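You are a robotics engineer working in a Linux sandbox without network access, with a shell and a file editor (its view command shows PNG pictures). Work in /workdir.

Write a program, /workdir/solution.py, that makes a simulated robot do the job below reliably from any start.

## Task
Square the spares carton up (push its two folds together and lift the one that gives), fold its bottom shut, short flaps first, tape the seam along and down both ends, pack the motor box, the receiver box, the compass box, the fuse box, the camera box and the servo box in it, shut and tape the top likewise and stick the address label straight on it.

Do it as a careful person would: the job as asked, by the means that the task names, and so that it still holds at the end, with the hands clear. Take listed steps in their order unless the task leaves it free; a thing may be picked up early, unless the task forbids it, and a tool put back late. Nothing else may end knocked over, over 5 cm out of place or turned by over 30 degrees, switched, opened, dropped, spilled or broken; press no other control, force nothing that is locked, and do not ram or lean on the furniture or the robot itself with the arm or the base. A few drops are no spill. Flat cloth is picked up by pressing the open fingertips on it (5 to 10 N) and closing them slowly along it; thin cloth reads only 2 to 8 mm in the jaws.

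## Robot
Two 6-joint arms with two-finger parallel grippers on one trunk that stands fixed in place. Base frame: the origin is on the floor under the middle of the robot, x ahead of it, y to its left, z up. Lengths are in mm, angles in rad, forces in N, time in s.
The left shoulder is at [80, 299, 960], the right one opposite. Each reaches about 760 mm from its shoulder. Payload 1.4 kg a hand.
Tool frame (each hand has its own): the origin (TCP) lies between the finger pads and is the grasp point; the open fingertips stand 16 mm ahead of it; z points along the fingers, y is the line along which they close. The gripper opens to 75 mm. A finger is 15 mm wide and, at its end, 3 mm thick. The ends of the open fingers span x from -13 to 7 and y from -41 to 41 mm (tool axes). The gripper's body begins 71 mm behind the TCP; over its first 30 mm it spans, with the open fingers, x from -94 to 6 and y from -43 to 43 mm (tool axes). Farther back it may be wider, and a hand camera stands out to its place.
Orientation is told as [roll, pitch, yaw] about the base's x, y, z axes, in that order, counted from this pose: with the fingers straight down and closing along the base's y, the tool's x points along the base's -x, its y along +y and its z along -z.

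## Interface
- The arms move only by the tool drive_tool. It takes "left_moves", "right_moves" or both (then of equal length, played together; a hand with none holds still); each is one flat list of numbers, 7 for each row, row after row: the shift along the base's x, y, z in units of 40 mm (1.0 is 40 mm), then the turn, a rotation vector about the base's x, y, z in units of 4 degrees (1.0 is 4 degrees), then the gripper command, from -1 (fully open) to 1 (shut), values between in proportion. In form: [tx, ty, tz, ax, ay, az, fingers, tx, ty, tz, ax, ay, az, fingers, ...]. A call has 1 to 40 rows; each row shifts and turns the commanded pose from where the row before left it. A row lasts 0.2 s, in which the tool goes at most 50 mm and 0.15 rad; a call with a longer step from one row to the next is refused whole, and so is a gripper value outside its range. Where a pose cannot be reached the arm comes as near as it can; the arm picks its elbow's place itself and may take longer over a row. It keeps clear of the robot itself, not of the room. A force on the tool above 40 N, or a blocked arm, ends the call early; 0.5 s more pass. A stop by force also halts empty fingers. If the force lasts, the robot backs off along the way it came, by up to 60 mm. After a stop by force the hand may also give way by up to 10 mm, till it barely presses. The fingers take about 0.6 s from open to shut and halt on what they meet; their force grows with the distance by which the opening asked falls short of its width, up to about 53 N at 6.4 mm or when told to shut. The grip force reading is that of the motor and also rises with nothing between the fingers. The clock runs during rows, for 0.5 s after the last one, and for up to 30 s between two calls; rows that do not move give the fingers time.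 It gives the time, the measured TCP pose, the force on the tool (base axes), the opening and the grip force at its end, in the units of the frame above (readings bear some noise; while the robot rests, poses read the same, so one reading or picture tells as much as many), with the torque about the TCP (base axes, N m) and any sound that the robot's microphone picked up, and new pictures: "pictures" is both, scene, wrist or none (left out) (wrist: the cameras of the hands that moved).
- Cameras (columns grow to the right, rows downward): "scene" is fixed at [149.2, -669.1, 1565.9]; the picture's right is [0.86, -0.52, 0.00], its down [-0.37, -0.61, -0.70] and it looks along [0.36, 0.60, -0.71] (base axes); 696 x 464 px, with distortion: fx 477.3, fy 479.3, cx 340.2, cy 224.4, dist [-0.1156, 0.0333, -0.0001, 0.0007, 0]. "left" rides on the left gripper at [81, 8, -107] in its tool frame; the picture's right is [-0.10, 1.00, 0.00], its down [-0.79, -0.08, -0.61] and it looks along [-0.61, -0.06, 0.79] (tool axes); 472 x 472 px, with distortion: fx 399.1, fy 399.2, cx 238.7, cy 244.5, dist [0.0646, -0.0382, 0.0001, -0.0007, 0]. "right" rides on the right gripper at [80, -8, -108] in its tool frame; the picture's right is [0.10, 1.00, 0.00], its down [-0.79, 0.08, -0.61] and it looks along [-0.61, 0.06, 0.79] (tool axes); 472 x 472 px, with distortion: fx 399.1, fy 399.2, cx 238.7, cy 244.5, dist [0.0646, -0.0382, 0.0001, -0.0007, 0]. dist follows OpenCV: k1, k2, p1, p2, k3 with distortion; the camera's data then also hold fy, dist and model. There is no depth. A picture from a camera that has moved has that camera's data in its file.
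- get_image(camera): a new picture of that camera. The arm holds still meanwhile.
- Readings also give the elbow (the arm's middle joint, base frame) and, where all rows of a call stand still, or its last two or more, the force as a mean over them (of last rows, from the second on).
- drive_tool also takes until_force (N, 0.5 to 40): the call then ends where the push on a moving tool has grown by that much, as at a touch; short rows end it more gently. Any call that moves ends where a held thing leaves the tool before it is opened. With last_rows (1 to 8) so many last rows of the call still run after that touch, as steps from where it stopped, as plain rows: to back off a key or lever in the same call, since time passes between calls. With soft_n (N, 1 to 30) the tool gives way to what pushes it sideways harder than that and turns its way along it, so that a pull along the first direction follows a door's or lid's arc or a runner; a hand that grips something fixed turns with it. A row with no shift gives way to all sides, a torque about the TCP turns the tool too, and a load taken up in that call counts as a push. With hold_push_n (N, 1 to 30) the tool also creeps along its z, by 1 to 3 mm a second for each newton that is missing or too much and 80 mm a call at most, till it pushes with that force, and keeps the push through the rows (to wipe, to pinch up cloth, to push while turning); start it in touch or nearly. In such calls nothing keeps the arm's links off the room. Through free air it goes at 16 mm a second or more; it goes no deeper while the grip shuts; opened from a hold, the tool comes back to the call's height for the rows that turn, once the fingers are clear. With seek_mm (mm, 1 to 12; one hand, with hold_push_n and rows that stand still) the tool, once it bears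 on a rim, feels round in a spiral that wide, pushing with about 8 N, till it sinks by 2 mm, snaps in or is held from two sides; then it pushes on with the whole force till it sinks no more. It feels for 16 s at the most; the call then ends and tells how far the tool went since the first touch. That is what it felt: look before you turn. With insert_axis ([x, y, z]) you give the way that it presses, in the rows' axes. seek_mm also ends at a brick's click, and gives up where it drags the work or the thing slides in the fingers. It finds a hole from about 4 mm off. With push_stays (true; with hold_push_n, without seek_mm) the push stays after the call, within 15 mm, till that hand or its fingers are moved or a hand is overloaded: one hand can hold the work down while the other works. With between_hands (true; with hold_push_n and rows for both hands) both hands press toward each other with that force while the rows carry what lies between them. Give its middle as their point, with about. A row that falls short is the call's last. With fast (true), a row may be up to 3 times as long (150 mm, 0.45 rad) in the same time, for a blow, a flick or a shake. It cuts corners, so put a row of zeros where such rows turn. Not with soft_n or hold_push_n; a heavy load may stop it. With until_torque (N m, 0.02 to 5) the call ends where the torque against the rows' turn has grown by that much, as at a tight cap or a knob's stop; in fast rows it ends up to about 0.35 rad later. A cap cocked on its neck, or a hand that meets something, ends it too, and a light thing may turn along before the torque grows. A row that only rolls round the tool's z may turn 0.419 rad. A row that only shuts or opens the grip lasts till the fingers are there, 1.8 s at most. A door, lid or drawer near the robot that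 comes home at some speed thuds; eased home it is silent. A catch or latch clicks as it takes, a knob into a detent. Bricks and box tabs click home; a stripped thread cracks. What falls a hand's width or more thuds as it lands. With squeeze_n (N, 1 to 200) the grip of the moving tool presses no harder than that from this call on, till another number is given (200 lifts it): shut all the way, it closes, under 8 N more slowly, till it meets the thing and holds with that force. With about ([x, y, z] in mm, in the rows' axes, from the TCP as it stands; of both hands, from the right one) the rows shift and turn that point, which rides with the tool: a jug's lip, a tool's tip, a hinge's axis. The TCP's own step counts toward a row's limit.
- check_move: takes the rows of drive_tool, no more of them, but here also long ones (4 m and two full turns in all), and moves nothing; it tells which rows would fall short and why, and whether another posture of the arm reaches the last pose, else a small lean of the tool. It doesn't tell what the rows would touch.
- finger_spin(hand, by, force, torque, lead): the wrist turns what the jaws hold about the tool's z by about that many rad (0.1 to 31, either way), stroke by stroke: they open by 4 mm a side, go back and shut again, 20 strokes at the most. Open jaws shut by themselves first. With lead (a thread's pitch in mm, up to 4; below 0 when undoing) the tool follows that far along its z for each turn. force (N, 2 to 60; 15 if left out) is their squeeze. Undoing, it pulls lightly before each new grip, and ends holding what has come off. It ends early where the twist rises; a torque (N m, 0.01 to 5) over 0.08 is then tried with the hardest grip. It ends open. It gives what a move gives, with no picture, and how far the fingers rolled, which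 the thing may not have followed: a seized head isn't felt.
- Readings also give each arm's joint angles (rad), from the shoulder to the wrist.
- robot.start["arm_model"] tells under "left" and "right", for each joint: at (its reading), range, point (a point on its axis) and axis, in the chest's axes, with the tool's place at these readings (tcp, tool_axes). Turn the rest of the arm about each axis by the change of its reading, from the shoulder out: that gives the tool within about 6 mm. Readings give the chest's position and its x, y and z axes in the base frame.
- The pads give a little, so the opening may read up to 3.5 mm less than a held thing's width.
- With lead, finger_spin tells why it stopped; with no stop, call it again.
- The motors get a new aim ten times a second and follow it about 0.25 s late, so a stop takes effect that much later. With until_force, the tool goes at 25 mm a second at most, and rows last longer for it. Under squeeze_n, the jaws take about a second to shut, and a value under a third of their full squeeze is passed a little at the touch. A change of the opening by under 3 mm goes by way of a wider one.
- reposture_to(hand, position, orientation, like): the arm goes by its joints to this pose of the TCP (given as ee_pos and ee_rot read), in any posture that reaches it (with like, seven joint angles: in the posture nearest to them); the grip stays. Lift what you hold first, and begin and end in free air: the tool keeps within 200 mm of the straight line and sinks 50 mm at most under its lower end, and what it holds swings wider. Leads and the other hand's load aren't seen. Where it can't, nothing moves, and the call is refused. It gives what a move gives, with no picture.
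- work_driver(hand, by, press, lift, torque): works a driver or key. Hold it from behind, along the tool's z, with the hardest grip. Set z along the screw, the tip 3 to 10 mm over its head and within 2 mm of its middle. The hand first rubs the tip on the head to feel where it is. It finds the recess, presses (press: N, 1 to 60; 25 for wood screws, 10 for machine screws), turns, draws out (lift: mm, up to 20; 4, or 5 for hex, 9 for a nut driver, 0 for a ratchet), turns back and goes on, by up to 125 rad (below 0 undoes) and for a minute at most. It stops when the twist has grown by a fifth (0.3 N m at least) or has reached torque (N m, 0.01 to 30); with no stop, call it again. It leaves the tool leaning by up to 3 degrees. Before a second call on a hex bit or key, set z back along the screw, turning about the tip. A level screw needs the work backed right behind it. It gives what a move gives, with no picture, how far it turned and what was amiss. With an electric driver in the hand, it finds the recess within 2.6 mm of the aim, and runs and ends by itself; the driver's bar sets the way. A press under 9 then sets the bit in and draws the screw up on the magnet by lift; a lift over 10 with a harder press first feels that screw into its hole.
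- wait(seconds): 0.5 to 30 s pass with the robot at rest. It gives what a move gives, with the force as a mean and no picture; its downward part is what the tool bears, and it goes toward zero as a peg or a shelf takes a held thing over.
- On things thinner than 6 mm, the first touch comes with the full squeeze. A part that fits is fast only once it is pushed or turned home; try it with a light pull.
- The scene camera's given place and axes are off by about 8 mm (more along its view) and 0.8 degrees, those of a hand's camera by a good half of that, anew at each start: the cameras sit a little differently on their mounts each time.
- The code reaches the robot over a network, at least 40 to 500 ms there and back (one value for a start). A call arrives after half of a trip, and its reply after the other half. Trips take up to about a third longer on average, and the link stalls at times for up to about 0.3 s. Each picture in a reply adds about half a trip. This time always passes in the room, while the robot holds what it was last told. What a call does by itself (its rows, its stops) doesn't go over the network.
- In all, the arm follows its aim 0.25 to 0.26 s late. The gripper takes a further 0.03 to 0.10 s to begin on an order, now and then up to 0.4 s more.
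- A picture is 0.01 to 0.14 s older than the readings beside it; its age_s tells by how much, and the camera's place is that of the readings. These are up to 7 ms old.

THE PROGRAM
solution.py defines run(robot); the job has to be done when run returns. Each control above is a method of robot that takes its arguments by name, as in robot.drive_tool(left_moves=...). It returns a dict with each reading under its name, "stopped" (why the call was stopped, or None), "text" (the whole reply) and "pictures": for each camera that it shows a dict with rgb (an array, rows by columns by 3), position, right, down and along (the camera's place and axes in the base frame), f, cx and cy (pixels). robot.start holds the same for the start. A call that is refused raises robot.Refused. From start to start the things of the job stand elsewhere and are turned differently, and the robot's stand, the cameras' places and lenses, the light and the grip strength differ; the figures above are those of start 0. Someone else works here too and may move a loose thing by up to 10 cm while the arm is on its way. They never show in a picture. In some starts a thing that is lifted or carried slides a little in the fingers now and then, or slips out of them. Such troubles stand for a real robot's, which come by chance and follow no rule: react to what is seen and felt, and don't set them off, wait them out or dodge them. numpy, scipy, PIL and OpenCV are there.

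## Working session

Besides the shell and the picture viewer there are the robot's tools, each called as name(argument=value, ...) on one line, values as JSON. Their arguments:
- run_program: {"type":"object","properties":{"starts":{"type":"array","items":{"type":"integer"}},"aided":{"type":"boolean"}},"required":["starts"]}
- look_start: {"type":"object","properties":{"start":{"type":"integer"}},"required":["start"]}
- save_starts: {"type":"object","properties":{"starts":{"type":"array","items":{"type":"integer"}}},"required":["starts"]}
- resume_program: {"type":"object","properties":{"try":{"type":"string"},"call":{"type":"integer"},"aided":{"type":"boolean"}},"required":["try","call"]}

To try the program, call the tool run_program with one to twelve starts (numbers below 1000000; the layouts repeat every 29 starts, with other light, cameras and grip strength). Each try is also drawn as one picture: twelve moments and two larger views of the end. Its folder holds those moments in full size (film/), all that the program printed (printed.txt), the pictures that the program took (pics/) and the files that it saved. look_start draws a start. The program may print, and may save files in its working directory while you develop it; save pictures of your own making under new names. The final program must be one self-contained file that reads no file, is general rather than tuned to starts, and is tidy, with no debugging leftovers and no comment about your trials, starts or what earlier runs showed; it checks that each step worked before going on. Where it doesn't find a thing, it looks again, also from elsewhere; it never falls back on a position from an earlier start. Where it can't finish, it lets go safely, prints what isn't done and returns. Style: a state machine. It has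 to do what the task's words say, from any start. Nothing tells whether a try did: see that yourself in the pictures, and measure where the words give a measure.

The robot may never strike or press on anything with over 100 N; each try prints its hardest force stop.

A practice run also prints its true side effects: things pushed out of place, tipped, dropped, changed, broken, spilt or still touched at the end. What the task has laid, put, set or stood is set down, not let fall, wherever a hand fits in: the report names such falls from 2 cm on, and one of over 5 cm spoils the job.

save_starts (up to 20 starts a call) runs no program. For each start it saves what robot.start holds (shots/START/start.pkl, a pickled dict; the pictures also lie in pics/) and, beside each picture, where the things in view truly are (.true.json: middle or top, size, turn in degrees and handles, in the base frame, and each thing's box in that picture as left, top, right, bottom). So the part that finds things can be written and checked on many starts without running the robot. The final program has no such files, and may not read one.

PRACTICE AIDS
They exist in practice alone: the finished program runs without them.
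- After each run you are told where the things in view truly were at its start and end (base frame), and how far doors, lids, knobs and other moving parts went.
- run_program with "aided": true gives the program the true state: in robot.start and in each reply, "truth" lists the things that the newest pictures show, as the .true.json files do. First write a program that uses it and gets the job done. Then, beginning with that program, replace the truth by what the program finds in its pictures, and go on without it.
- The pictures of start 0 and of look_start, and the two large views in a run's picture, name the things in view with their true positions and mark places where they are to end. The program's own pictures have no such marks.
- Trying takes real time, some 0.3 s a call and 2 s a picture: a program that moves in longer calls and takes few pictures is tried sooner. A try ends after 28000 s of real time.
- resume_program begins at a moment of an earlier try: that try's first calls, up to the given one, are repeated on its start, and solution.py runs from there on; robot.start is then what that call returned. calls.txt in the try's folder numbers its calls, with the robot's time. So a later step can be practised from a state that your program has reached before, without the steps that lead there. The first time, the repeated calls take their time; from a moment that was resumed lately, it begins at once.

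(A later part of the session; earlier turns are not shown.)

resume_program(try="008_start0", call=14, aided=true)

```text
start 0: the program ran to its end; ended at 39 s after 10 calls; force stops 0; side effects: spares carton back is still touched; picture: runs/011_start0/film.png
truly, at the start (base frame, mm): spares carton middle [465.0, 122.0, 742.0], turned -81.0 degrees; motor box middle [559.0, 411.0, 759.0], turned -7.0 degrees; spares carton inside top [421.0, 115.0, 823.0], turned -81.0 degrees; receiver box middle [473.0, 306.0, 752.0], turned -152.0 degrees; compass box middle [708.0, 99.0, 754.0], turned 151.0 degrees; fuse box middle [570.0, 327.0, 753.0], turned 9.0 degrees; camera box middle [689.0, 471.0, 758.0], turned 60.0 degrees; servo box middle [639.0, 235.0, 754.0], turned -5.0 degrees; address label middle [529.0, -457.0, 815.0], turned -121.0 degrees; spares carton back bottom flap middle [401.0, -51.0, 751.0], turned to 0.0 degrees (shut 90.0, open 0.0); spares carton right bottom flap middle [410.0, -80.0, 745.0], turned to -0.0 degrees (shut 90.0, open 0.0); spares carton left bottom flap middle [374.0, 137.0, 748.0], turned to 0.0 degrees (shut 90.0, open 0.0); spares carton left wall middle [460.0, 151.0, 748.0], turned to 2.0 degrees (shut 90.0, open 0.0); spares carton front bottom flap middle [375.0, 107.0, 742.0], turned to 0.0 degrees (shut 90.0, open 0.0); spares carton left top flap middle [547.0, 166.0, 748.0], turned to 0.0 degrees (shut 90.0, open 0.0); spares carton back wall middle [491.0, -36.0, 751.0], turned to 178.0 degrees (shut 90.0, open 0.0)
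truly, at the end (base frame, mm): motor box middle [559.0, 411.0, 759.0], turned -7.0 degrees; spares carton inside top [418.0, 120.0, 823.0], turned -79.0 degrees; receiver box middle [418.0, 288.0, 752.0], turned -156.0 degrees; fuse box middle [570.0, 327.0, 753.0], turned 9.0 degrees; camera box middle [689.0, 471.0, 758.0], turned 60.0 degrees; servo box middle [639.0, 235.0, 754.0], turned -5.0 degrees; address label middle [529.0, -457.0, 815.0], turned -121.0 degrees; spares carton right wall middle [497.0, -55.0, 768.0], turned to 19.0 degrees (shut 90.0, open 0.0); red tape gun middle [552.0, -271.0, 769.0], turned 10.0 degrees; spares carton left wall middle [455.0, 163.0, 772.0], turned to 19.0 degrees (shut 90.0, open 0.0); spares carton right bottom flap middle [411.0, -71.0, 768.0], turned to 0.4 degrees (shut 90.0, open 0.0); spares carton back wall middle [490.0, -20.0, 798.0], turned to 161.0 degrees (shut 90.0, open 0.0); spares carton left top flap middle [541.0, 180.0, 772.0], turned to 0.0 degrees (shut 90.0, open 0.0); spares carton left bottom flap middle [369.0, 146.0, 772.0], turned to 0.0 degrees (shut 90.0, open 0.0); spares carton back bottom flap middle [401.0, -37.0, 798.0], turned to 0.0 degrees (shut 90.0, open 0.0); spares carton back top flap middle [580.0, -2.0, 798.0], turned to 0.0 degrees (shut 90.0, open 0.0)
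truly, parts that move: spares carton back bottom flap turns from 90 (shut) to 0 (open) degrees: 0 at the start, 0 to 0 on the way, 0 at the end; spares carton right bottom flap turns from 90 (shut) to 0 (open) degrees: -0 at the start, -0 to 0.4 on the way, 0.4 at the end; spares carton left bottom flap turns from 90 (shut) to 0 (open) degrees: 0 at the start, 0 to 0 on the way, 0 at the end; spares carton left wall turns from 90 (shut) to 0 (open) degrees: 2 at the start, 2 to 88.4 on the way, 19 at the end; spares carton front bottom flap turns from 90 (shut) to 0 (open) degrees: 0 at the start, 0 to 0 on the way, 0 at the end; spares carton left top flap turns from 90 (shut) to 0 (open) degrees: 0 at the start, 0 to 0 on the way, 0 at the end; spares carton back wall turns from 90 (shut) to 0 (open) degrees: 178 at the start, 91.6 to 178 on the way, 161 at the end; spares carton back top flap turns from 90 (shut) to 0 (open) degrees: 0 at the start, 0 to 0 on the way, 0 at the end
219116685))
#18  t=29.1 | L p=[483.3  21.3 976.7] e=[1.2 5.2 8.3] eR=[-0.5 -1.   0.2] F=[-2.1  2.2  1.1] w=0.0 g=40.5 | R p=[ 513.  -156.5  756.2] e=[ 2.2 -9.4  2.6] eR=[-2.  -0.7 -0.1] F=[-0.6 -1.1 -1.7] w=0.0 g=36.3 
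      truth C:[485.0, 14.0, 853.0] y-76.0 t88 babofl=0 bawa=92 lebofl=0 letofl=0 lewa=88 ribofl=0 ritofl=0 riwa=88
  !! unreachable left 2 [481.48  20.91 976.6 ] (array([-0.42,  1.09,  0.24,  1.56, -0.36, -0.64]), np.float64(-0.03999999999999886))
#19  t=30.5 | L p=[482.6  22.2 977.9] e=[1.1 1.3 1.3] eR=[-0.3 -0.6 -0. ] F=[1.4 0.5 1.6] w=0.0 g=40.1 | R p=[ 514.5 -159.2  756.5] e=[ 1.3 -3.1  5.2] eR=[-0.3 -0.5 -0.2] F=[ 4.5 -0.5  2.1] w=0.0 g=36.6 
      truth C:[484.0, 14.0, 853.0] y-79.0 t88 babofl=0 bawa=92 lebofl=0 letofl=0 lewa=88 ribofl=0 ritofl=0 riwa=88
  !! unreachable left 0 [481.76  27.78 977.37] (array([-0.41,  1.01,  0.39,  1.49, -0.36, -0.62]), np.float64(-0.024845166969281535))
#20  t=32.0 | L p=[476.2  58.9 972.6] e=[-0.4  1.  -1.6] eR=[ 0.3 -0.1  0.1] F=[2.  1.3 1.6] w=0.0 g=40.8 | R p=[ 513.2 -155.6  756.6] e=[ 0.4 -1.6  4.4] eR=[ 0.7 -0.2 -0.2] F=[ 0.5 -2.3  3.3] w=0.0 g=36.7 
      truth C:[480.0, 32.0, 851.0] y-79.0 t78 babofl=0 bawa=102 lebofl=0 letofl=0 lewa=78 ribofl=0 ritofl=0 riwa=78
#21  t=33.6 | L p=[469.2  96.5 960.7] e=[-1.2  2.1 -3.5] eR=[0.7 0.5 0.1] F=[1.  0.7 1.3] w=0.0 g=40.6 | R p=[ 513.5 -153.9  757.1] e=[ 1.1 -2.2  4.3] eR=[ 0.2 -0.3 -0.1] F=[ 0.3 -1.3  2.8] w=0.0 g=36.4 
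      truth C:[476.0, 50.0, 845.0] y-79.0 t68 babofl=0 bawa=112 lebofl=0 letofl=0 lewa=68 ribofl=0 ritofl=0 riwa=68
#22  t=35.2 | L p=[464.8 131.1 944.1] e=[ 0.3  2.5 -3.9] eR=[0.6 0.5 0.1] F=[0.9 0.4 0.1] w=0.0 g=40.7 | R p=[ 512.5 -152.3  756.9] e=[ 0.5 -2.9  3.9] eR=[ 0.  -0.4  0.2] F=[-2.4 -1.8 -0.2] w=0.0 g=36.6 
      truth C:[474.0, 67.0, 836.0] y-79.0 t58 babofl=0 batofl=0 bawa=122 frbofl=0 lebofl=0 letofl=0 lewa=58 ribofl=0
#23  t=36.9 | L p=[459.7 159.6 922.7] e=[ 0.5 -0.  -3.3] eR=[ 0.3  0.3 -0. ] F=[ 1.3 -0.4  1.4] w=0.0 g=40.8 | R p=[ 512.5 -149.8  757.2] e=[ 0.7 -2.1  4.3] eR=[ 0.1 -0.3  0.4] F=[-1.8 -0.8  0.5] w=0.0 g=36.6 
      truth C:[461.0, 128.0, 742.0] y-79.0 t0 babofl=0 batofl=0 bawa=161 frbofl=0 lebofl=0 letofl=0 lewa=19 ribofl=0
#24  t=38.5 | L p=[454.2 185.6 897.1] e=[-0.5 -0.7 -1.8] eR=[0.1 0.3 0. ] F=[ 1.9 -0.4  0.1] w=0.0 g=40.9 | R p=[ 512.5 -149.8  757.2] e=[ 0.7 -2.1  4.3] eR=[ 0.1 -0.3  0.4] F=[-1.8 -1.6  0.5] w=0.0 g=36.3 
      truth babofl=0 batofl=0 bawa=161 lebofl=0 letofl=0 lewa=19 ribofl=0 riwa=19
```

```bash
cd /workdir; ls; ls dev runs; cat dev/base.py; cat solution.py
```

```text
dev
pics
runs
shots
solution.py
start0
v
dev:
__pycache__
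base.py
kin.py
mont.py
t1.py
t2.py
t3.py

runs:
003_start0
004_start0
005_start0
006_start0
007_start0
008_start0
009_start0
010_start0
011_start0
import numpy as np, pickle, time, cv2
from scipy.spatial.transform import Rotation as Rot
np.set_printoptions(precision=2, suppress=True, linewidth=200)
X, Y, Z = np.eye(3)
DOWN = np.diag([-1.0, 1.0, -1.0])
SIDE = {'left': 1.0, 'right': -1.0}
rad = np.radians; deg = np.degrees
def V(*a): return np.array(a, float)
def rpy2R(rpy): return Rot.from_euler('xyz', rpy).as_matrix() @ DOWN
def R2rpy(R): return Rot.from_matrix(R @ DOWN).as_euler('xyz')
def rotv(v): return Rot.from_rotvec(v).as_matrix()
def logR(R): return Rot.from_matrix(R).as_rotvec()
def Rx(a): c,s=np.cos(a),np.sin(a); return np.array([[1,0,0],[0,c,-s],[0,s,c]])
def Ry(a): c,s=np.cos(a),np.sin(a); return np.array([[c,0,s],[0,1,0],[-s,0,c]])
def Rz(a): c,s=np.cos(a),np.sin(a); return np.array([[c,-s,0],[s,c,0],[0,0,1]])
def unit(v):
    v = np.asarray(v, float); return v / np.linalg.norm(v)
def frame(z, x):
    z = unit(z); x = np.asarray(x, float); x = unit(x - z * (x @ z))
    return np.column_stack([x, np.cross(z, x), z])
def ypr(yaw=0, pitch=0, roll=0):
    """degrees; pitch>0 raises the fingers toward the yaw direction; roll about the tool's z"""
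    return Rz(rad(yaw)) @ Ry(-rad(pitch)) @ DOWN @ Rz(rad(roll))
# joints: yaw, shoulder, elbow, wrist pitch, wrist yaw (0 = straight), roll
QLO = V(-2.55, -1.536, 0.035, -1.536, -1.536, -2.059)
QHI = V(2.55, 2.059, 3.054, 1.536, 1.536, 2.059)
TOOL0 = np.array([[0, 0, 1], [0, 1, 0], [-1, 0, 0.]])
def qread(h, a):
    s = -SIDE[h]
    return V(s*a[0], a[1], a[3], a[4], -s*(a[5]-np.pi/2), s*a[6])
def fk(h, q, full=False):
    b = V(60, 300*SIDE[h], 960); R1 = Rz(q[0])
    p2 = b + R1 @ V(20, 0, 0); R2 = R1 @ Ry(q[1])
    p3 = p2 + R2 @ V(0, 0, 264); R3 = R2 @ Ry(q[2]-np.pi/2)
    p4 = p3 + R3 @ V(245, 0, 60); R4 = R3 @ Ry(q[3])
    p5 = p4 + R4 @ V(74, 0, 0); R5 = R4 @ Rz(q[4])
    R6 = R5 @ Rx(q[5]); p = p5 + R6 @ V(166.35, 0, -44)
    if full: return p, R6 @ TOOL0, np.array([b,p2,p3,p4,p5,p5]), np.array([Z,R1[:,1],R1[:,1],R1[:,1],R4[:,2],R5[:,0]])
    return p, R6 @ TOOL0
def ik(h, p, R):
    w = p - 166.35*R[:,2] - 44*R[:,0] - V(60, 300*SIDE[h], 960)
    q1 = np.arctan2(w[1], w[0]); M = Rz(-q1) @ R @ TOOL0.T
    q5 = np.arcsin(np.clip(M[1,0],-1,1)); phi = np.arctan2(-M[2,0], M[0,0]); q6 = np.arctan2(-M[1,2], M[1,1])
    if phi < -2: phi += 2*np.pi
    r = np.hypot(w[0], w[1]) - 20 - 74*np.cos(phi); z = w[2] + 74*np.sin(phi)
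    L1, L2 = 264., np.hypot(245, 60); d = np.hypot(r, z)
    c = (d*d - L1*L1 - L2*L2)/(2*L1*L2)
    bend = np.arccos(np.clip(c,-1,1))
    q2 = np.arctan2(r, z) - np.arctan2(L2*np.sin(bend), L1+L2*np.cos(bend))
    q3 = bend + np.arctan2(60,245)
    q = V(q1, q2, q3, phi - q2 - q3 + np.pi/2, q5, q6)
    margin = min((q-QLO).min(), (QHI-q).min(), (L1+L2-d-4)/100)
    return q, margin
class Bot:
    def __init__(s, robot, verbose=True):
        s.robot = robot; s.r = robot.start; s.n = 0; s.log=[]; s.verbose=verbose
        s.cmd = {h: s.pose(h) for h in SIDE}
        s.grip = {h: (1.0 if s.r[h+'_grip_force']>3 else float(np.clip(1-s.r[h+'_width']/37.5,-1,1))) for h in SIDE}
        s.truth={}; s.watch=['C']; s.keep(s.r,'start')
    def pose(s, h): return np.array(s.r[h+'_ee_pos'],float), rpy2R(s.r[h+'_ee_rot'])
    def q(s,h): return qread(h, s.r[h+'_joint angles'])
    def force(s,h): return np.array(s.r[h+'_ft_force'])
    def keep(s, r, tag=''):
        s.r = {**s.r, **r} if 'left_ee_pos' not in r else r
        for t in r.get('truth') or []: s.truth[t['name'].replace('spares carton','C')] = dict(t, n=s.n)
        s.log.append(dict({k:v for k,v in r.items() if k!='pictures'}, tag=tag, n=s.n, cmd=dict(s.cmd), grip=dict(s.grip), pictures={c:{k:v for k,v in P.items() if k!='rgb'} for c,P in (r.get('pictures') or {}).items()}))
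        for c,P in (r.get('pictures') or {}).items(): cv2.imwrite(f'p{s.n:03d}_{c}.png', np.ascontiguousarray(P['rgb'][:,:,::-1]))
        pickle.dump(s.log, open('log.pkl','wb'))
    def show(s, hands, tag=''):
        r = s.r
        extra = [l for l in r['text'].split('\n') if not l.startswith(('clock','left_','right_','chest','left joints','right joints'))]
        out=f"#{s.n} {tag} t={r['clock']}"
        for h in hands:
            p,R = s.pose(h)
            out+=f" | {h[0].upper()} p={p.round(1)} e={(p-s.cmd[h][0]).round(1)} eR={deg(logR(R@s.cmd[h][1].T)).round(1)} F={s.force(h)} w={r[h+'_width']} g={r[h+'_grip_force']}"
        print(out, ' '.join(extra), flush=True)
    def angles(s):
        o=[]
        for k,t in s.truth.items():
            if t['n']!=s.n: continue
            if 'now' in t: o.append(''.join(w[:2] for w in k.split()[1:])+f"={t['now']:.0f}")
            elif k in s.watch: o.append(f"{k}:{t.get('centre',t.get('top'))} y{t['yaw']} t{t.get('tilt')}")
        print('      truth', ' '.join(sorted(o)))
    def play(s, paths, pics='none', tag='', **kw):
        """paths: hand -> list of (p, R, grip)"""
        N = max(len(v) for v in paths.values())
        paths = {h: list(v) + [v[-1]]*(N-len(v)) for h, v in paths.items()}
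        for h,v in paths.items():
            m=[ik(h,p,R)[1] for p,R,g in v]
            if min(m)<0: i=int(np.argmin(m)); print('  !! unreachable',h,i,v[i][0],ik(h,*v[i][:2]))
        for a in range(0, N, 40):
            args = {}
            for h, v in paths.items():
                p0, R0 = s.cmd[h]; rows = []
                for p, R, g in v[a:a+40]:
                    rows += list((p-p0)/40) + list(deg(logR(R@R0.T))/4) + [g]
                    p0, R0 = p, R
                args[h+'_moves'] = [float(x) for x in rows]; s.cmd[h] = (p0, R0); s.grip[h] = g
            r = s.robot.drive_tool(pictures=pics if a+40>=N else 'none', **args, **kw); s.n += 1
            s.keep(r,tag); s.show(paths, tag)
            if r.get('pictures'): s.angles()
            if r['stopped'] or 'out of reach' in r['text']:
                for h in paths: s.cmd[h] = s.pose(h)
                break
        return r
    def line(s, h, p=None, R=None, g=None, v=30., w=0.12, start=None):
        p0, R0 = (start or s.cmd[h])[:2]; p = p0 if p is None else np.array(p,float); R = R0 if R is None else R
        g = (start[2] if start else s.grip[h]) if g is None else g
        rv = logR(R@R0.T); n = int(max(np.linalg.norm(p-p0)/v, np.linalg.norm(rv)/w))+1
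        return [(p0+(p-p0)*t, rotv(rv*t)@R0, g) for t in np.arange(1,n+1)/n]
    def via(s,h,pts,**kw):
        out=[]
        for pt in pts: out+=s.line(h,*pt,start=out[-1] if out else None,**kw)
        return out
    def joint(s, h, p, R, g=None, v=40., w=0.13):
        g = s.grip[h] if g is None else g
        q0 = np.clip(ik(h,*s.cmd[h])[0],QLO,QHI); q1,m = ik(h,np.array(p,float),R)
        if m<0: print('  !! unreachable goal',h,p,q1,m); q1=np.clip(q1,QLO+.01,QHI-.01); q1[2]=max(q1[2],0.5)
        P=[fk(h,q0+(q1-q0)*t) for t in np.linspace(0,1,21)]
        n=int(20*max(max(np.linalg.norm(a[0]-b[0])/v, np.linalg.norm(logR(a[1]@b[1].T))/w) for a,b in zip(P,P[1:])))+1
        return [(*fk(h,q0+(q1-q0)*t), g) for t in np.arange(1,n+1)/n]
    def go(s, h, p=None, R=None, g=None, v=30., w=0.12, hold=0, **kw):
        l=s.line(h,p,R,g,v,w); return s.play({h: l+[l[-1]]*hold}, **kw)
    def jgo(s, h, p, R, g=None, hold=0, **kw):
        l=s.joint(h,p,R,g); return s.play({h: l+[l[-1]]*hold}, **kw)
    def pic(s, *cams):
        for c in cams:
            r = s.robot.get_image(camera=c); s.n += 1; s.keep(r,'pic'); print(f'#{s.n} pic {c}'); s.angles()
        return r
CAMP={'left':V(81,8,-107),'right':V(80,-8,-108)}
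CAMD={'left':unit([-.61,-.06,.79]),'right':unit([-.61,.06,.79])}
def view(h, target, dist, R):
    """TCP place from which the hand's camera sees the target above the fingers"""
    d=unit(CAMD[h]+0.25*V(.79,0,.61))
    return np.array(target,float)-R@(CAMP[h]+dist*d)
KQ = V(80,80,80,10,10,10)*1000
def jac(h,q,at):
    p,R,P,A=fk(h,q,True); return np.vstack([np.cross(A,at-P).T,A.T])
def press(h,p,R,F,at=None):
    q,m=ik(h,np.array(p,float),R); at=p+16*R[:,2] if at is None else at
    return fk(h,q+jac(h,q,at)[:3].T@np.array(F,float)/KQ)
class Cam:
    def __init__(s,P,rgb=None):
        s.rgb=P.get('rgb') if rgb is None else rgb
        s.p=np.array(P['position'],float); U,_,W=np.linalg.svd(np.column_stack([P['right'],P['down'],P['along']])); s.R=U@W
        s.K=np.array([[P['f'],0,P['cx']],[0,P.get('fy',P['f']),P['cy']],[0,0,1.]]); s.d=np.array(P.get('dist',[0]*5),float)
    def project(s,pts):
        c=(np.asarray(pts,float)-s.p)@s.R; z=np.maximum(c[...,2],1e-3); x=c[...,0]/z; y=c[...,1]/z
        r=np.minimum(x*x+y*y,1.5); k1,k2,p1,p2,k3=s.d; g=1+r*(k1+r*(k2+r*k3))
        return np.stack([(x*g+2*p1*x*y+p2*(r+2*x*x))*s.K[0,0]+s.K[0,2],(y*g+p1*(r+2*y*y)+2*p2*x*y)*s.K[1,1]+s.K[1,2]],-1)
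    def ray(s,px):
        n=cv2.undistortPoints(np.asarray(px,float).reshape(-1,1,2),s.K,s.d).reshape(-1,2)
        return np.c_[n,np.ones(len(n))]@s.R.T
    def hit(s,px,z):
        d=s.ray(px); return s.p+d*((z-s.p[2])/d[:,2])[:,None]
    def ortho(s,o,u,v,nu,nv):
        g=o+np.arange(nu)[None,:,None]*u+np.arange(nv)[:,None,None]*v
        m=s.project(g).astype(np.float32)
        return cv2.remap(s.rgb,m[...,0],m[...,1],cv2.INTER_LINEAR)
def polyline(im,cam,pts,col=(255,0,0),closed=True,k=1):
    pts=np.array(pts,float); 
    if closed: pts=np.r_[pts,pts[:1]]
    d=np.concatenate([np.linspace(a,b,8) for a,b in zip(pts,pts[1:])])
    cv2.polylines(im,[np.clip(((cam.project(d)+.5)*k-.5)*16,-1e6,1e6).astype(np.int32)],False,col,1,cv2.LINE_AA,4)
def resume(robot, run):
    import glob
    b=Bot(robot); L=pickle.load(open(glob.glob(f'/workdir/runs/{run}*/log.pkl')[0],'rb'))
    r=min([r for r in L if 'clock' in r],key=lambda r:abs(r['clock']-robot.start['clock']))
    print('resumed at',r['n'],r['clock'],robot.start['clock'],[(V(*r[h+'_ee_pos'])-robot.start[h+'_ee_pos']) for h in SIDE])
    b.cmd=dict(r['cmd']); b.n=r['n']; b.grip=dict(r.get('grip',b.grip))
    b.log=[x for x in L if x['n']<=b.n]
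    for x in b.log:
        for t in x.get('truth') or []: b.truth[t['name'].replace('spares carton','C')] = dict(t, n=x['n'])
    return b
import sys; sys.path.insert(0,'/workdir/dev')
from base import *
def run(robot):
    b=resume(robot,'008')
    c=V(466,120,740); a=rad(-80.3); u=V(np.cos(a),np.sin(a),0); v=np.cross(Z,u)
    def at(s,z,tilt,F):
        R=frame(-Z*np.cos(rad(tilt))+u*np.sin(rad(tilt)),-v)
        return (*press('left' if s<250 else 'right',c+u*s+Z*z-16*R[:,2],R,F),1)
    def st(th,F,off=0):
        s,z=110-220*np.cos(rad(th)),3+220*np.sin(rad(th)); d=unit(u*(270-s)-Z*z)
        return at(s-2-off*(d@u),z-off*d[2],25,d*F), at(273,-3,min(5,50-th*.85),-u*F*(d@u))
    def mv(a,bb,n,**kw):
        P=[st(*(V(*a)+(V(*bb)-a)*t)) for t in np.arange(1,n+1)/n]
        b.play({'left':b.via('left',[p[0] for p in P]),'right':b.via('right',[p[1] for p in P])},**kw)
        if 'pics' not in kw: b.angles()
    mv((13,20),(13,6),8)
    mv((13,6),(30,5),8)
    mv((30,5),(60,4),10)
    mv((60,4),(90,3),10,pics='both')
    mv((90,3),(90,0),3)
    mv((90,0),(80,0),5)
    mv((80,0),(70,0),5)
    mv((70,0),(60,0),5,pics='both')
    mv((60,0),(50,0),5)
    mv((50,0),(40,0),5,pics='both')
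```

View /workdir/start0/pics/000_scene.png

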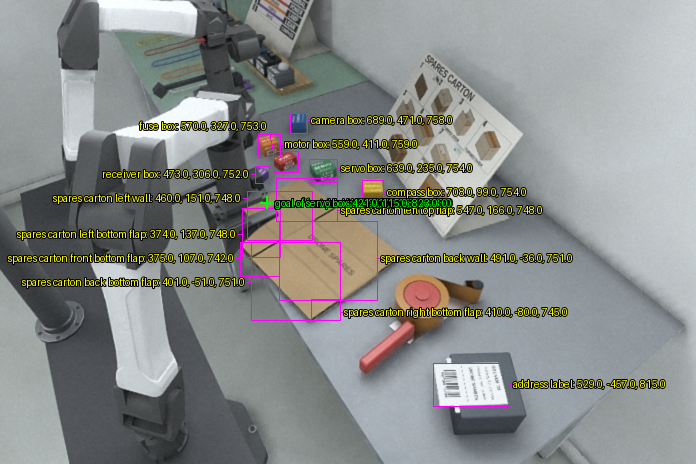

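```bash
cd /workdir; ls runs/011_start0 runs/011_start0/film; cat runs/011_start0/calls.txt | head -40; cat runs/008_start0/printed.txt | cut -c1-260 | head -50; python3 -c "
import json
for t in json.load(open('shots/0/pics/000_scene.true.json')) if isinstance(json.load(open('shots/0/pics/000_scene.true.json')),list) else json.load(open('shots/0/pics/000_scene.true.json')).items(): print(t)
"; cat dev/mont.py; cat dev/t3.py
```

```text
runs/011_start0:
calls.txt
film
film.png
log.pkl
p018_left.png
p018_right.png
p018_scene.png
p022_left.png
p022_right.png
p022_scene.png
p024_left.png
p024_right.png
p024_scene.png
pics
printed.txt
solution.py

runs/011_start0/film:
00_19s.png
01_19s.png
02_24s.png
03_24s.png
04_29s.png
05_29s.png
06_35s.png
07_35s.png
08_38s.png
09_38s.png
10_39s.png
11_39s.png
1 2.4 s drive_tool
2 3.4 s drive_tool
3 4.8 s drive_tool
4 6.1 s drive_tool
5 8.4 s drive_tool
6 9.8 s drive_tool
7 11.4 s drive_tool
8 12.7 s drive_tool
9 14.1 s drive_tool
10 15.6 s drive_tool
11 16.8 s drive_tool
12 17.7 s drive_tool
13 18.7 s drive_tool
14 19.7 s drive_tool
15 21.8 s drive_tool
16 24.0 s drive_tool
17 26.6 s drive_tool
18 29.1 s drive_tool
19 30.5 s drive_tool
20 32.0 s drive_tool
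21 33.6 s drive_tool
22 35.2 s drive_tool
23 36.9 s drive_tool
24 38.5 s drive_tool
#1  t=2.4 | L p=[444.3 252.5 827.6] e=[ 0.1 -0.6  1.8] eR=[ 0.1 -0.4 -0.2] F=[-0.4 -0.2 -0.4] w=0.0 g=40.9 | R p=[ 508.8 -163.7  826.8] e=[-1.6  0.7  0.8] eR=[-0.1 -0.4 -0.2] F=[-4.1 -1.4  0.1] w=0.0 g=36.7 
#2  t=3.4 | L p=[446.1 248.7 772.2] e=[ 1.5 -2.2  2.2] eR=[ 0.2 -0.4 -0. ] F=[-0.8 -0.5  0.5] w=0.0 g=40.3 | R p=[ 510.  -163.8  775.4] e=[-0.4  0.6  4.4] eR=[-0.2 -0.4 -0.1] F=[-2.3 -0.4  1. ] w=0.0 g=36.7 
#3  t=4.8 | L p=[445.6 251.8 753.8] e=[ 1.2 -0.3  2.3] eR=[ 0.4 -0.5  0.1] F=[-0.2  0.  -0.2] w=0.0 g=40.9 | R p=[ 509.4 -164.2  756.7] e=[-0.7 -1.1  3.8] eR=[ 0.3  0.2 -0. ] F=[-2.2 -0.9 -0.3] w=0.0 g=36.8 
#4  t=6.1 | L p=[447.3 241.  753.8] e=[0.9 1.7 2.3] eR=[ 0.3 -0.6 -0. ] F=[-0.4  0.4  0.5] w=0.0 g=40.3 | R p=[ 507.5 -151.4  756.8] e=[ 0.2 -6.1  3.9] eR=[-0.5 -0.2 -0.1] F=[-1.2 -1.3  0.6] w=0.0 g=36.4 
      truth C:[465.0, 122.0, 742.0] y-81.0 t0 address label:[529.0, -457.0, 815.0] y-121.0 t0 babofl=0 bawa=178 lebofl=0 letofl=0 lewa=2 red tape gun:[552.0, -271.0, 769.0] y10.0 t0 ribofl=-0 riwa=2
#5  t=8.4 | L p=[447.1 232.9 754.5] e=[-2.7 17.  -4.7] eR=[3.4 0.5 0.5] F=[-1.1  4.3  1.6] w=0.0 g=39.7 | R p=[ 508.  -145.3  757.5] e=[  4.5 -32.5   3.5] eR=[-5.2 -0.3 -0.7] F=[ 4.  -4.4  1.1] w=0.0 g=35.7 
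      truth C:[466.0, 120.0, 742.0] y-80.0 t0 address label:[529.0, -457.0, 815.0] y-121.0 t0 babofl=0 bawa=178 lebofl=0 letofl=0 lewa=2 red tape gun:[552.0, -271.0, 769.0] y10.0 t0 ribofl=-0 riwa=2
#6  t=9.8 | L p=[447.2 232.2 755. ] e=[-3.8 28.9 -9.3] eR=[6.1 0.8 0.8] F=[-3.5  8.1  0.4] w=0.0 g=40.0 | R p=[ 508.  -143.6  757.4] e=[  7.3 -49.    2. ] eR=[-8.2 -0.6 -0.9] F=[ 4.5 -7.7  2.4] w=0.0 g=36.5 
      truth C:[466.0, 120.0, 742.0] y-80.0 t0 address label:[529.0, -457.0, 815.0] y-121.0 t0 babofl=0 bawa=178 lebofl=0 letofl=0 lewa=2 red tape gun:[552.0, -271.0, 769.0] y10.0 t0 ribofl=-0 riwa=2
#7  t=11.4 | L p=[447.2 231.  755.3] e=[ -4.9  44.2 -16.5] eR=[9.7 1.1 1.3] F=[-1.3 12.2  0.3] w=0.0 g=40.6 | R p=[ 508.1 -142.2  757.3] e=[ 11.9 -71.7  -1.1] eR=[-12.4  -1.   -1.4] F=[  4.5 -11.6   1.6] w=0.0 g=36.3 
      truth C:[466.0, 120.0, 742.0] y-80.0 t0 address label:[529.0, -457.0, 815.0] y-121.0 t0 babofl=0 bawa=178 lebofl=0 letofl=0 lewa=2 red tape gun:[552.0, -271.0, 769.0] y10.0 t0 ribofl=-0 riwa=2
#8  t=12.7 | L p=[447.2 230.5 755.8] e=[ -5.2  55.8 -22. ] eR=[12.4  1.2  1.8] F=[-2.6 13.8  0.7] w=0.0 g=40.0 | R p=[ 508.2 -140.8  757.6] e=[ 16.  -88.2  -3.7] eR=[-15.4  -1.6  -1.8] F=[  4.2 -13.    0.9] w=0.0 g=36.3 
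      truth C:[466.0, 120.0, 742.0] y-80.0 t0 address label:[529.0, -457.0, 815.0] y-121.0 t0 babofl=0 bawa=178 lebofl=0 letofl=0 lewa=2 red tape gun:[552.0, -271.0, 769.0] y10.0 t0 ribofl=-0 riwa=2
#9  t=14.1 | L p=[447.4 229.6 755.6] e=[ -4.9  66.7 -28.6] eR=[15.1  1.2  2.3] F=[-1.9 15.6  0.7] w=0.0 g=40.9 | R p=[ 508.7 -139.3  757.8] e=[  21.  -104.4   -7. ] eR=[-18.4  -2.3  -2.2] F=[  5.5 -17.1  -0.6] w=0.0 g=35.7 
      truth C:[466.0, 120.0, 742.0] y-80.0 t0 address label:[529.0, -457.0, 815.0] y-121.0 t0 babofl=0 bawa=178 lebofl=0 letofl=0 lewa=2 red tape gun:[552.0, -271.0, 769.0] y10.0 t0 ribofl=-0 riwa=2
#10  t=15.6 | L p=[447.4 229.  755.7] e=[ -4.4  77.7 -35.1] eR=[17.8  1.2  2.9] F=[-4.1 19.4  1.1] w=0.0 g=39.9 | R p=[ 508.8 -137.7  757.7] e=[  26.2 -120.1  -11.2] eR=[-21.3  -3.   -2.7] F=[  2.  -19.7   0.8] w=0.0 g=36.4 
      truth C:[466.0, 120.0, 742.0] y-80.0 t0 address label:[529.0, -457.0, 815.0] y-121.0 t0 babofl=0 bawa=178 lebofl=0 letofl=0 lewa=2 red tape gun:[552.0, -271.0, 769.0] y10.0 t0 ribofl=-0 riwa=2
#11  t=16.8 | L p=[446.5 228.9 761.6] e=[ -5.   77.6 -42.1] eR=[17.7  1.4  2.8] F=[-3.7 20.  -1.3] w=0.0 g=39.9 | R p=[ 508.9 -137.8  757.6] e=[  26.3 -120.2  -11.3] eR=[-21.3  -3.   -2.7] F=[  1.5 -20.4   0.3] w=0.0 g=36.8 
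      truth C:[466.0, 120.0, 746.0] y-80.0 t1 address label:[529.0, -457.0, 815.0] y-121.0 t0 babofl=0 bawa=178 lebofl=0 letofl=0 lewa=2 red tape gun:[552.0, -271.0, 769.0] y10.0 t0 ribofl=-0 riwa=2
#12  t=17.7 | L p=[446.2 228.8 773.6] e=[ -5.   77.4 -40. ] eR=[17.7  1.3  2.8] F=[-1.9 18.7 -0.7] w=0.0 g=41.0 | R p=[ 509.  -137.6  757.6] e=[  26.4 -120.   -11.3] eR=[-21.3  -3.   -2.7] F=[  1.  -20.7   0.6] w=0.0 g=36.2 
      truth C:[465.0, 120.0, 754.0] y-80.0 t3 address label:[529.0, -457.0, 815.0] y-121.0 t0 babofl=0 bawa=178 lebofl=0 letofl=0 lewa=2 red tape gun:[552.0, -271.0, 769.0] y10.0 t0 ribofl=-0 riwa=2
#13  t=18.7 | L p=[447.2 228.7 784.2] e=[ -3.8  77.3 -39.3] eR=[17.7  1.3  3. ] F=[-3.6 19.5  0.3] w=0.0 g=40.3 | R p=[ 509.  -137.5  757.6] e=[  26.4 -119.9  -11.3] eR=[-21.3  -3.   -2.7] F=[  2.7 -21.8  -0.2] w=0.0 g=36.3 
      truth C:[466.0, 121.0, 762.0] y-80.0 t4 address label:[529.0, -457.0, 815.0] y-121.0 t0 babofl=0 bawa=178 lebofl=0 letofl=0 lewa=2 red tape gun:[552.0, -271.0, 769.0] y10.0 t0 ribofl=-0 riwa=2
#14  t=19.7 | L p=[447.9 228.4 795.2] e=[ -2.8  77.  -38.2] eR=[17.6  1.1  3. ] F=[-2.8 17.7  0.1] w=0.0 g=40.1 | R p=[ 509.  -137.5  757.6] e=[  26.4 -119.9  -11.3] eR=[-21.3  -3.   -2.7] F=[  1.5 -19.5   0.4] w=0.0 g=35.9 
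      truth C:[467.0, 120.0, 769.0] y-80.0 t6 address label:[529.0, -457.0, 815.0] y-121.0 t0 babofl=0 bawa=178 lebofl=0 letofl=0 lewa=2 red tape gun:[552.0, -271.0, 769.0] y10.0 t0 ribofl=-0 riwa=2
#15 pic left
      truth C:[467.0, 120.0, 768.0] y-80.0 t6 address label:[529.0, -457.0, 815.0] y-121.0 t0 babofl=0 bawa=177 lebofl=0 letofl=0 lewa=3 red tape gun:[552.0, -271.0, 769.0] y10.0 t0 ribofl=-0 riwa=3
#16 pic right
      truth C:[467.0, 120.0, 765.0] y-80.0 t8 address label:[529.0, -457.0, 815.0] y-121.0 t0 babofl=0 batofl=0 bawa=172 lebofl=0 letofl=0 lewa=8 red tape gun:[552.0, -271.0, 769.0] y10.0 t0 ribofl=-0
('time_s', 0.0)
('things', [{'name': 'spares carton', 'centre': [465.0, 122.0, 742.0], 'size': [220.0, 101.0, 4.0], 'yaw': -81.0, 'tilt': 0, 'foot_top_z': [740.0, 743.0]}, {'name': 'motor box', 'centre': [559.0, 411.0, 759.0], 'size': [46.0, 46.0, 38.0], 'yaw': -7.0, 'tilt': 0, 'foot_top_z': [740.0, 778.0], 'box': [258, 134, 280, 157]}, {'name': 'spares carton inside', 'top': [421.0, 115.0, 823.0], 'size': [208.0, 148.0], 'yaw': -81.0}, {'name': 'receiver box', 'centre': [473.0, 306.0, 752.0], 'size': [58.0, 38.0, 24.0], 'yaw': -152.0, 'tilt': 0, 'foot_top_z': [740.0, 764.0], 'box': [255, 166, 269, 183]}, {'name': 'compass box', 'centre': [708.0, 99.0, 754.0], 'size': [50.0, 50.0, 28.0], 'yaw': 151.0, 'tilt': 0, 'foot_top_z': [740.0, 768.0], 'box': [362, 180, 383, 201]}, {'name': 'fuse box', 'centre': [570.0, 327.0, 753.0], 'size': [56.0, 36.0, 26.0], 'yaw': 9.0, 'tilt': 0, 'foot_top_z': [740.0, 766.0], 'box': [273, 151, 298, 172]}, {'name': 'camera box', 'centre': [689.0, 471.0, 758.0], 'size': [56.0, 44.0, 36.0], 'yaw': 60.0, 'tilt': 0, 'foot_top_z': [740.0, 776.0], 'box': [290, 113, 307, 133]}, {'name': 'servo box', 'centre': [639.0, 235.0, 754.0], 'size':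 [60.0, 48.0, 28.0], 'yaw': -5.0, 'tilt': 0, 'foot_top_z': [740.0, 768.0], 'box': [309, 159, 337, 182]}, {'name': 'address label', 'centre': [529.0, -457.0, 815.0], 'size': [76.0, 114.0, 0.0], 'yaw': -121.0, 'tilt': 0, 'foot_top_z': [814.0, 816.0], 'box': [433, 363, 509, 406]}, {'name': 'spares carton back bottom flap', 'centre': [401.0, -51.0, 751.0], 'handles': [[375.0, -91.0, 751.0]], 'moves': 'turns', 'axis': [0.16, -0.99, 0.0], 'pivot': [441.0, -44.0, 751.0], 'now': 0.0, 'shut_open': [90.0, 0.0], 'box': [251, 242, 340, 320]}, {'name': 'spares carton right bottom flap', 'centre': [410.0, -80.0, 745.0], 'handles': [[374.0, -60.0, 744.0]], 'moves': 'turns', 'axis': [-0.16, 0.99, -0.03], 'pivot': [450.0, -73.0, 745.0], 'now': -0.0, 'shut_open': [90.0, 0.0], 'box': [311, 299, 340, 320]}, {'name': 'spares carton left bottom flap', 'centre': [374.0, 137.0, 748.0], 'handles': [[347.0, 107.0, 749.0]], 'moves': 'turns', 'axis': [0.16, -0.99, 0.03], 'pivot': [414.0, 144.0, 748.0], 'now': 0.0, 'shut_open': [90.0, 0.0], 'box': [242, 208, 280, 257]}, {'name': 'spares carton left wall', 'centre': [460.0, 151.0, 748.0], 'moves': 'turns', 'axis': [-0.99, -0.16, 0.0], 'pivot': [474.0, 73.0, 749.0], 'now': 2.0, 'shut_open': [90.0, 0.0], 'box': [247, 191, 312, 240]}, {'name': 'spares carton front bottom flap', 'centre': [375.0, 107.0, 742.0], 'handles': [[338.0, 137.0, 742.0]], 'moves': 'turns', 'axis': [-0.16, 0.99, 0.0], 'pivot': [415.0, 114.0, 742.0], 'now': 0.0, 'shut_open': [90.0, 0.0], 'box': [240, 242, 279, 276]}, {'name': 'spares carton left top flap', 'centre': [547.0, 166.0, 748.0], 'handles': [[579.0, 171.0, 748.0]], 'moves': 'turns', 'axis': [-0.16, 0.99, -0.03], 'pivot': [507.0, 159.0, 748.0], 'now': 0.0, 'shut_open': [90.0, 0.0], 'box': [276, 178, 337, 221]}, {'name': 'spares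 carton back wall', 'centre': [491.0, -36.0, 751.0], 'moves': 'turns', 'axis': [-0.99, -0.16, 0.0], 'pivot': [509.0, -145.0, 749.0], 'now': 178.0, 'shut_open': [90.0, 0.0], 'box': [279, 221, 377, 300]}])
import sys, cv2, numpy as np, glob, os
def mont(files, out, cols=4, size=None):
    ims=[]
    for f in files:
        im=cv2.imread(f)
        if im is None: continue
        H=size or 472
        im=cv2.resize(im,(int(im.shape[1]*H/im.shape[0]),H),interpolation=cv2.INTER_AREA if H<im.shape[0] else cv2.INTER_CUBIC)
        cv2.putText(im,os.path.basename(f)[:-4],(4,16),0,0.55,(0,0,255),2)
        ims.append(im)
    rows=[np.hstack(ims[i:i+cols]) for i in range(0,len(ims),cols)]
    W=max(r.shape[1] for r in rows)
    cv2.imwrite(out,np.vstack([np.pad(r,((0,0),(0,W-r.shape[1]),(0,0))) for r in rows]))
if __name__=='__main__':
    mont(sys.argv[3:],'/workdir/v/a.png',int(sys.argv[1]),int(sys.argv[2]))
import sys; sys.path.insert(0,'/workdir/dev')
from base import *
def gunR(d,beta):
    b=rad(beta); gx=-d*np.cos(b)-Z*np.sin(b); gz=np.cross(Z,d); return np.column_stack([gx,np.cross(gz,gx),gz])
def grasp(th,gx,rev=False):
    t=rad(th); z=V(np.sin(t),0,-np.cos(t)); x=V(-np.cos(t),0,-np.sin(t))
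    return V(gx,33,0),frame(z,-x if rev else x)
def stroke(c,d,top,b0=80,b1=45):
    c=V(*c,top); o=[]
    for s,z,b in [(-140,-50,b0),(-122,-50,b0),(-122,12,b0),(0,12,(b0+b1)/2),(122,12,b1),(122,-55,b1),(135,-75,75)]: o.append((c+d*s+Z*z,gunR(d,b)))
    return o
if __name__=='__main__':
  for rev in (0,1):
    for top in (841,921):
      res=[]
      for th in (0,15,30,45)+((60,) if rev else ()):
        gp,gR=grasp(th,-190,rev)
        for a in range(0,360,15):
          d=Rz(rad(a))@X; best=(-9,)
          for x in (400,450,500):
            for y in (-50,0,50,100):
              m=min(ik('right',p+R@gp,R@gR)[1] for p,R in stroke((x,y),d,top))
              best=max(best,(round(m,2),th,a,x,y))
          res.append(best)
      print(rev,top,[tuple(map(float,r)) for r in sorted(res)[::-1][:14]])
```

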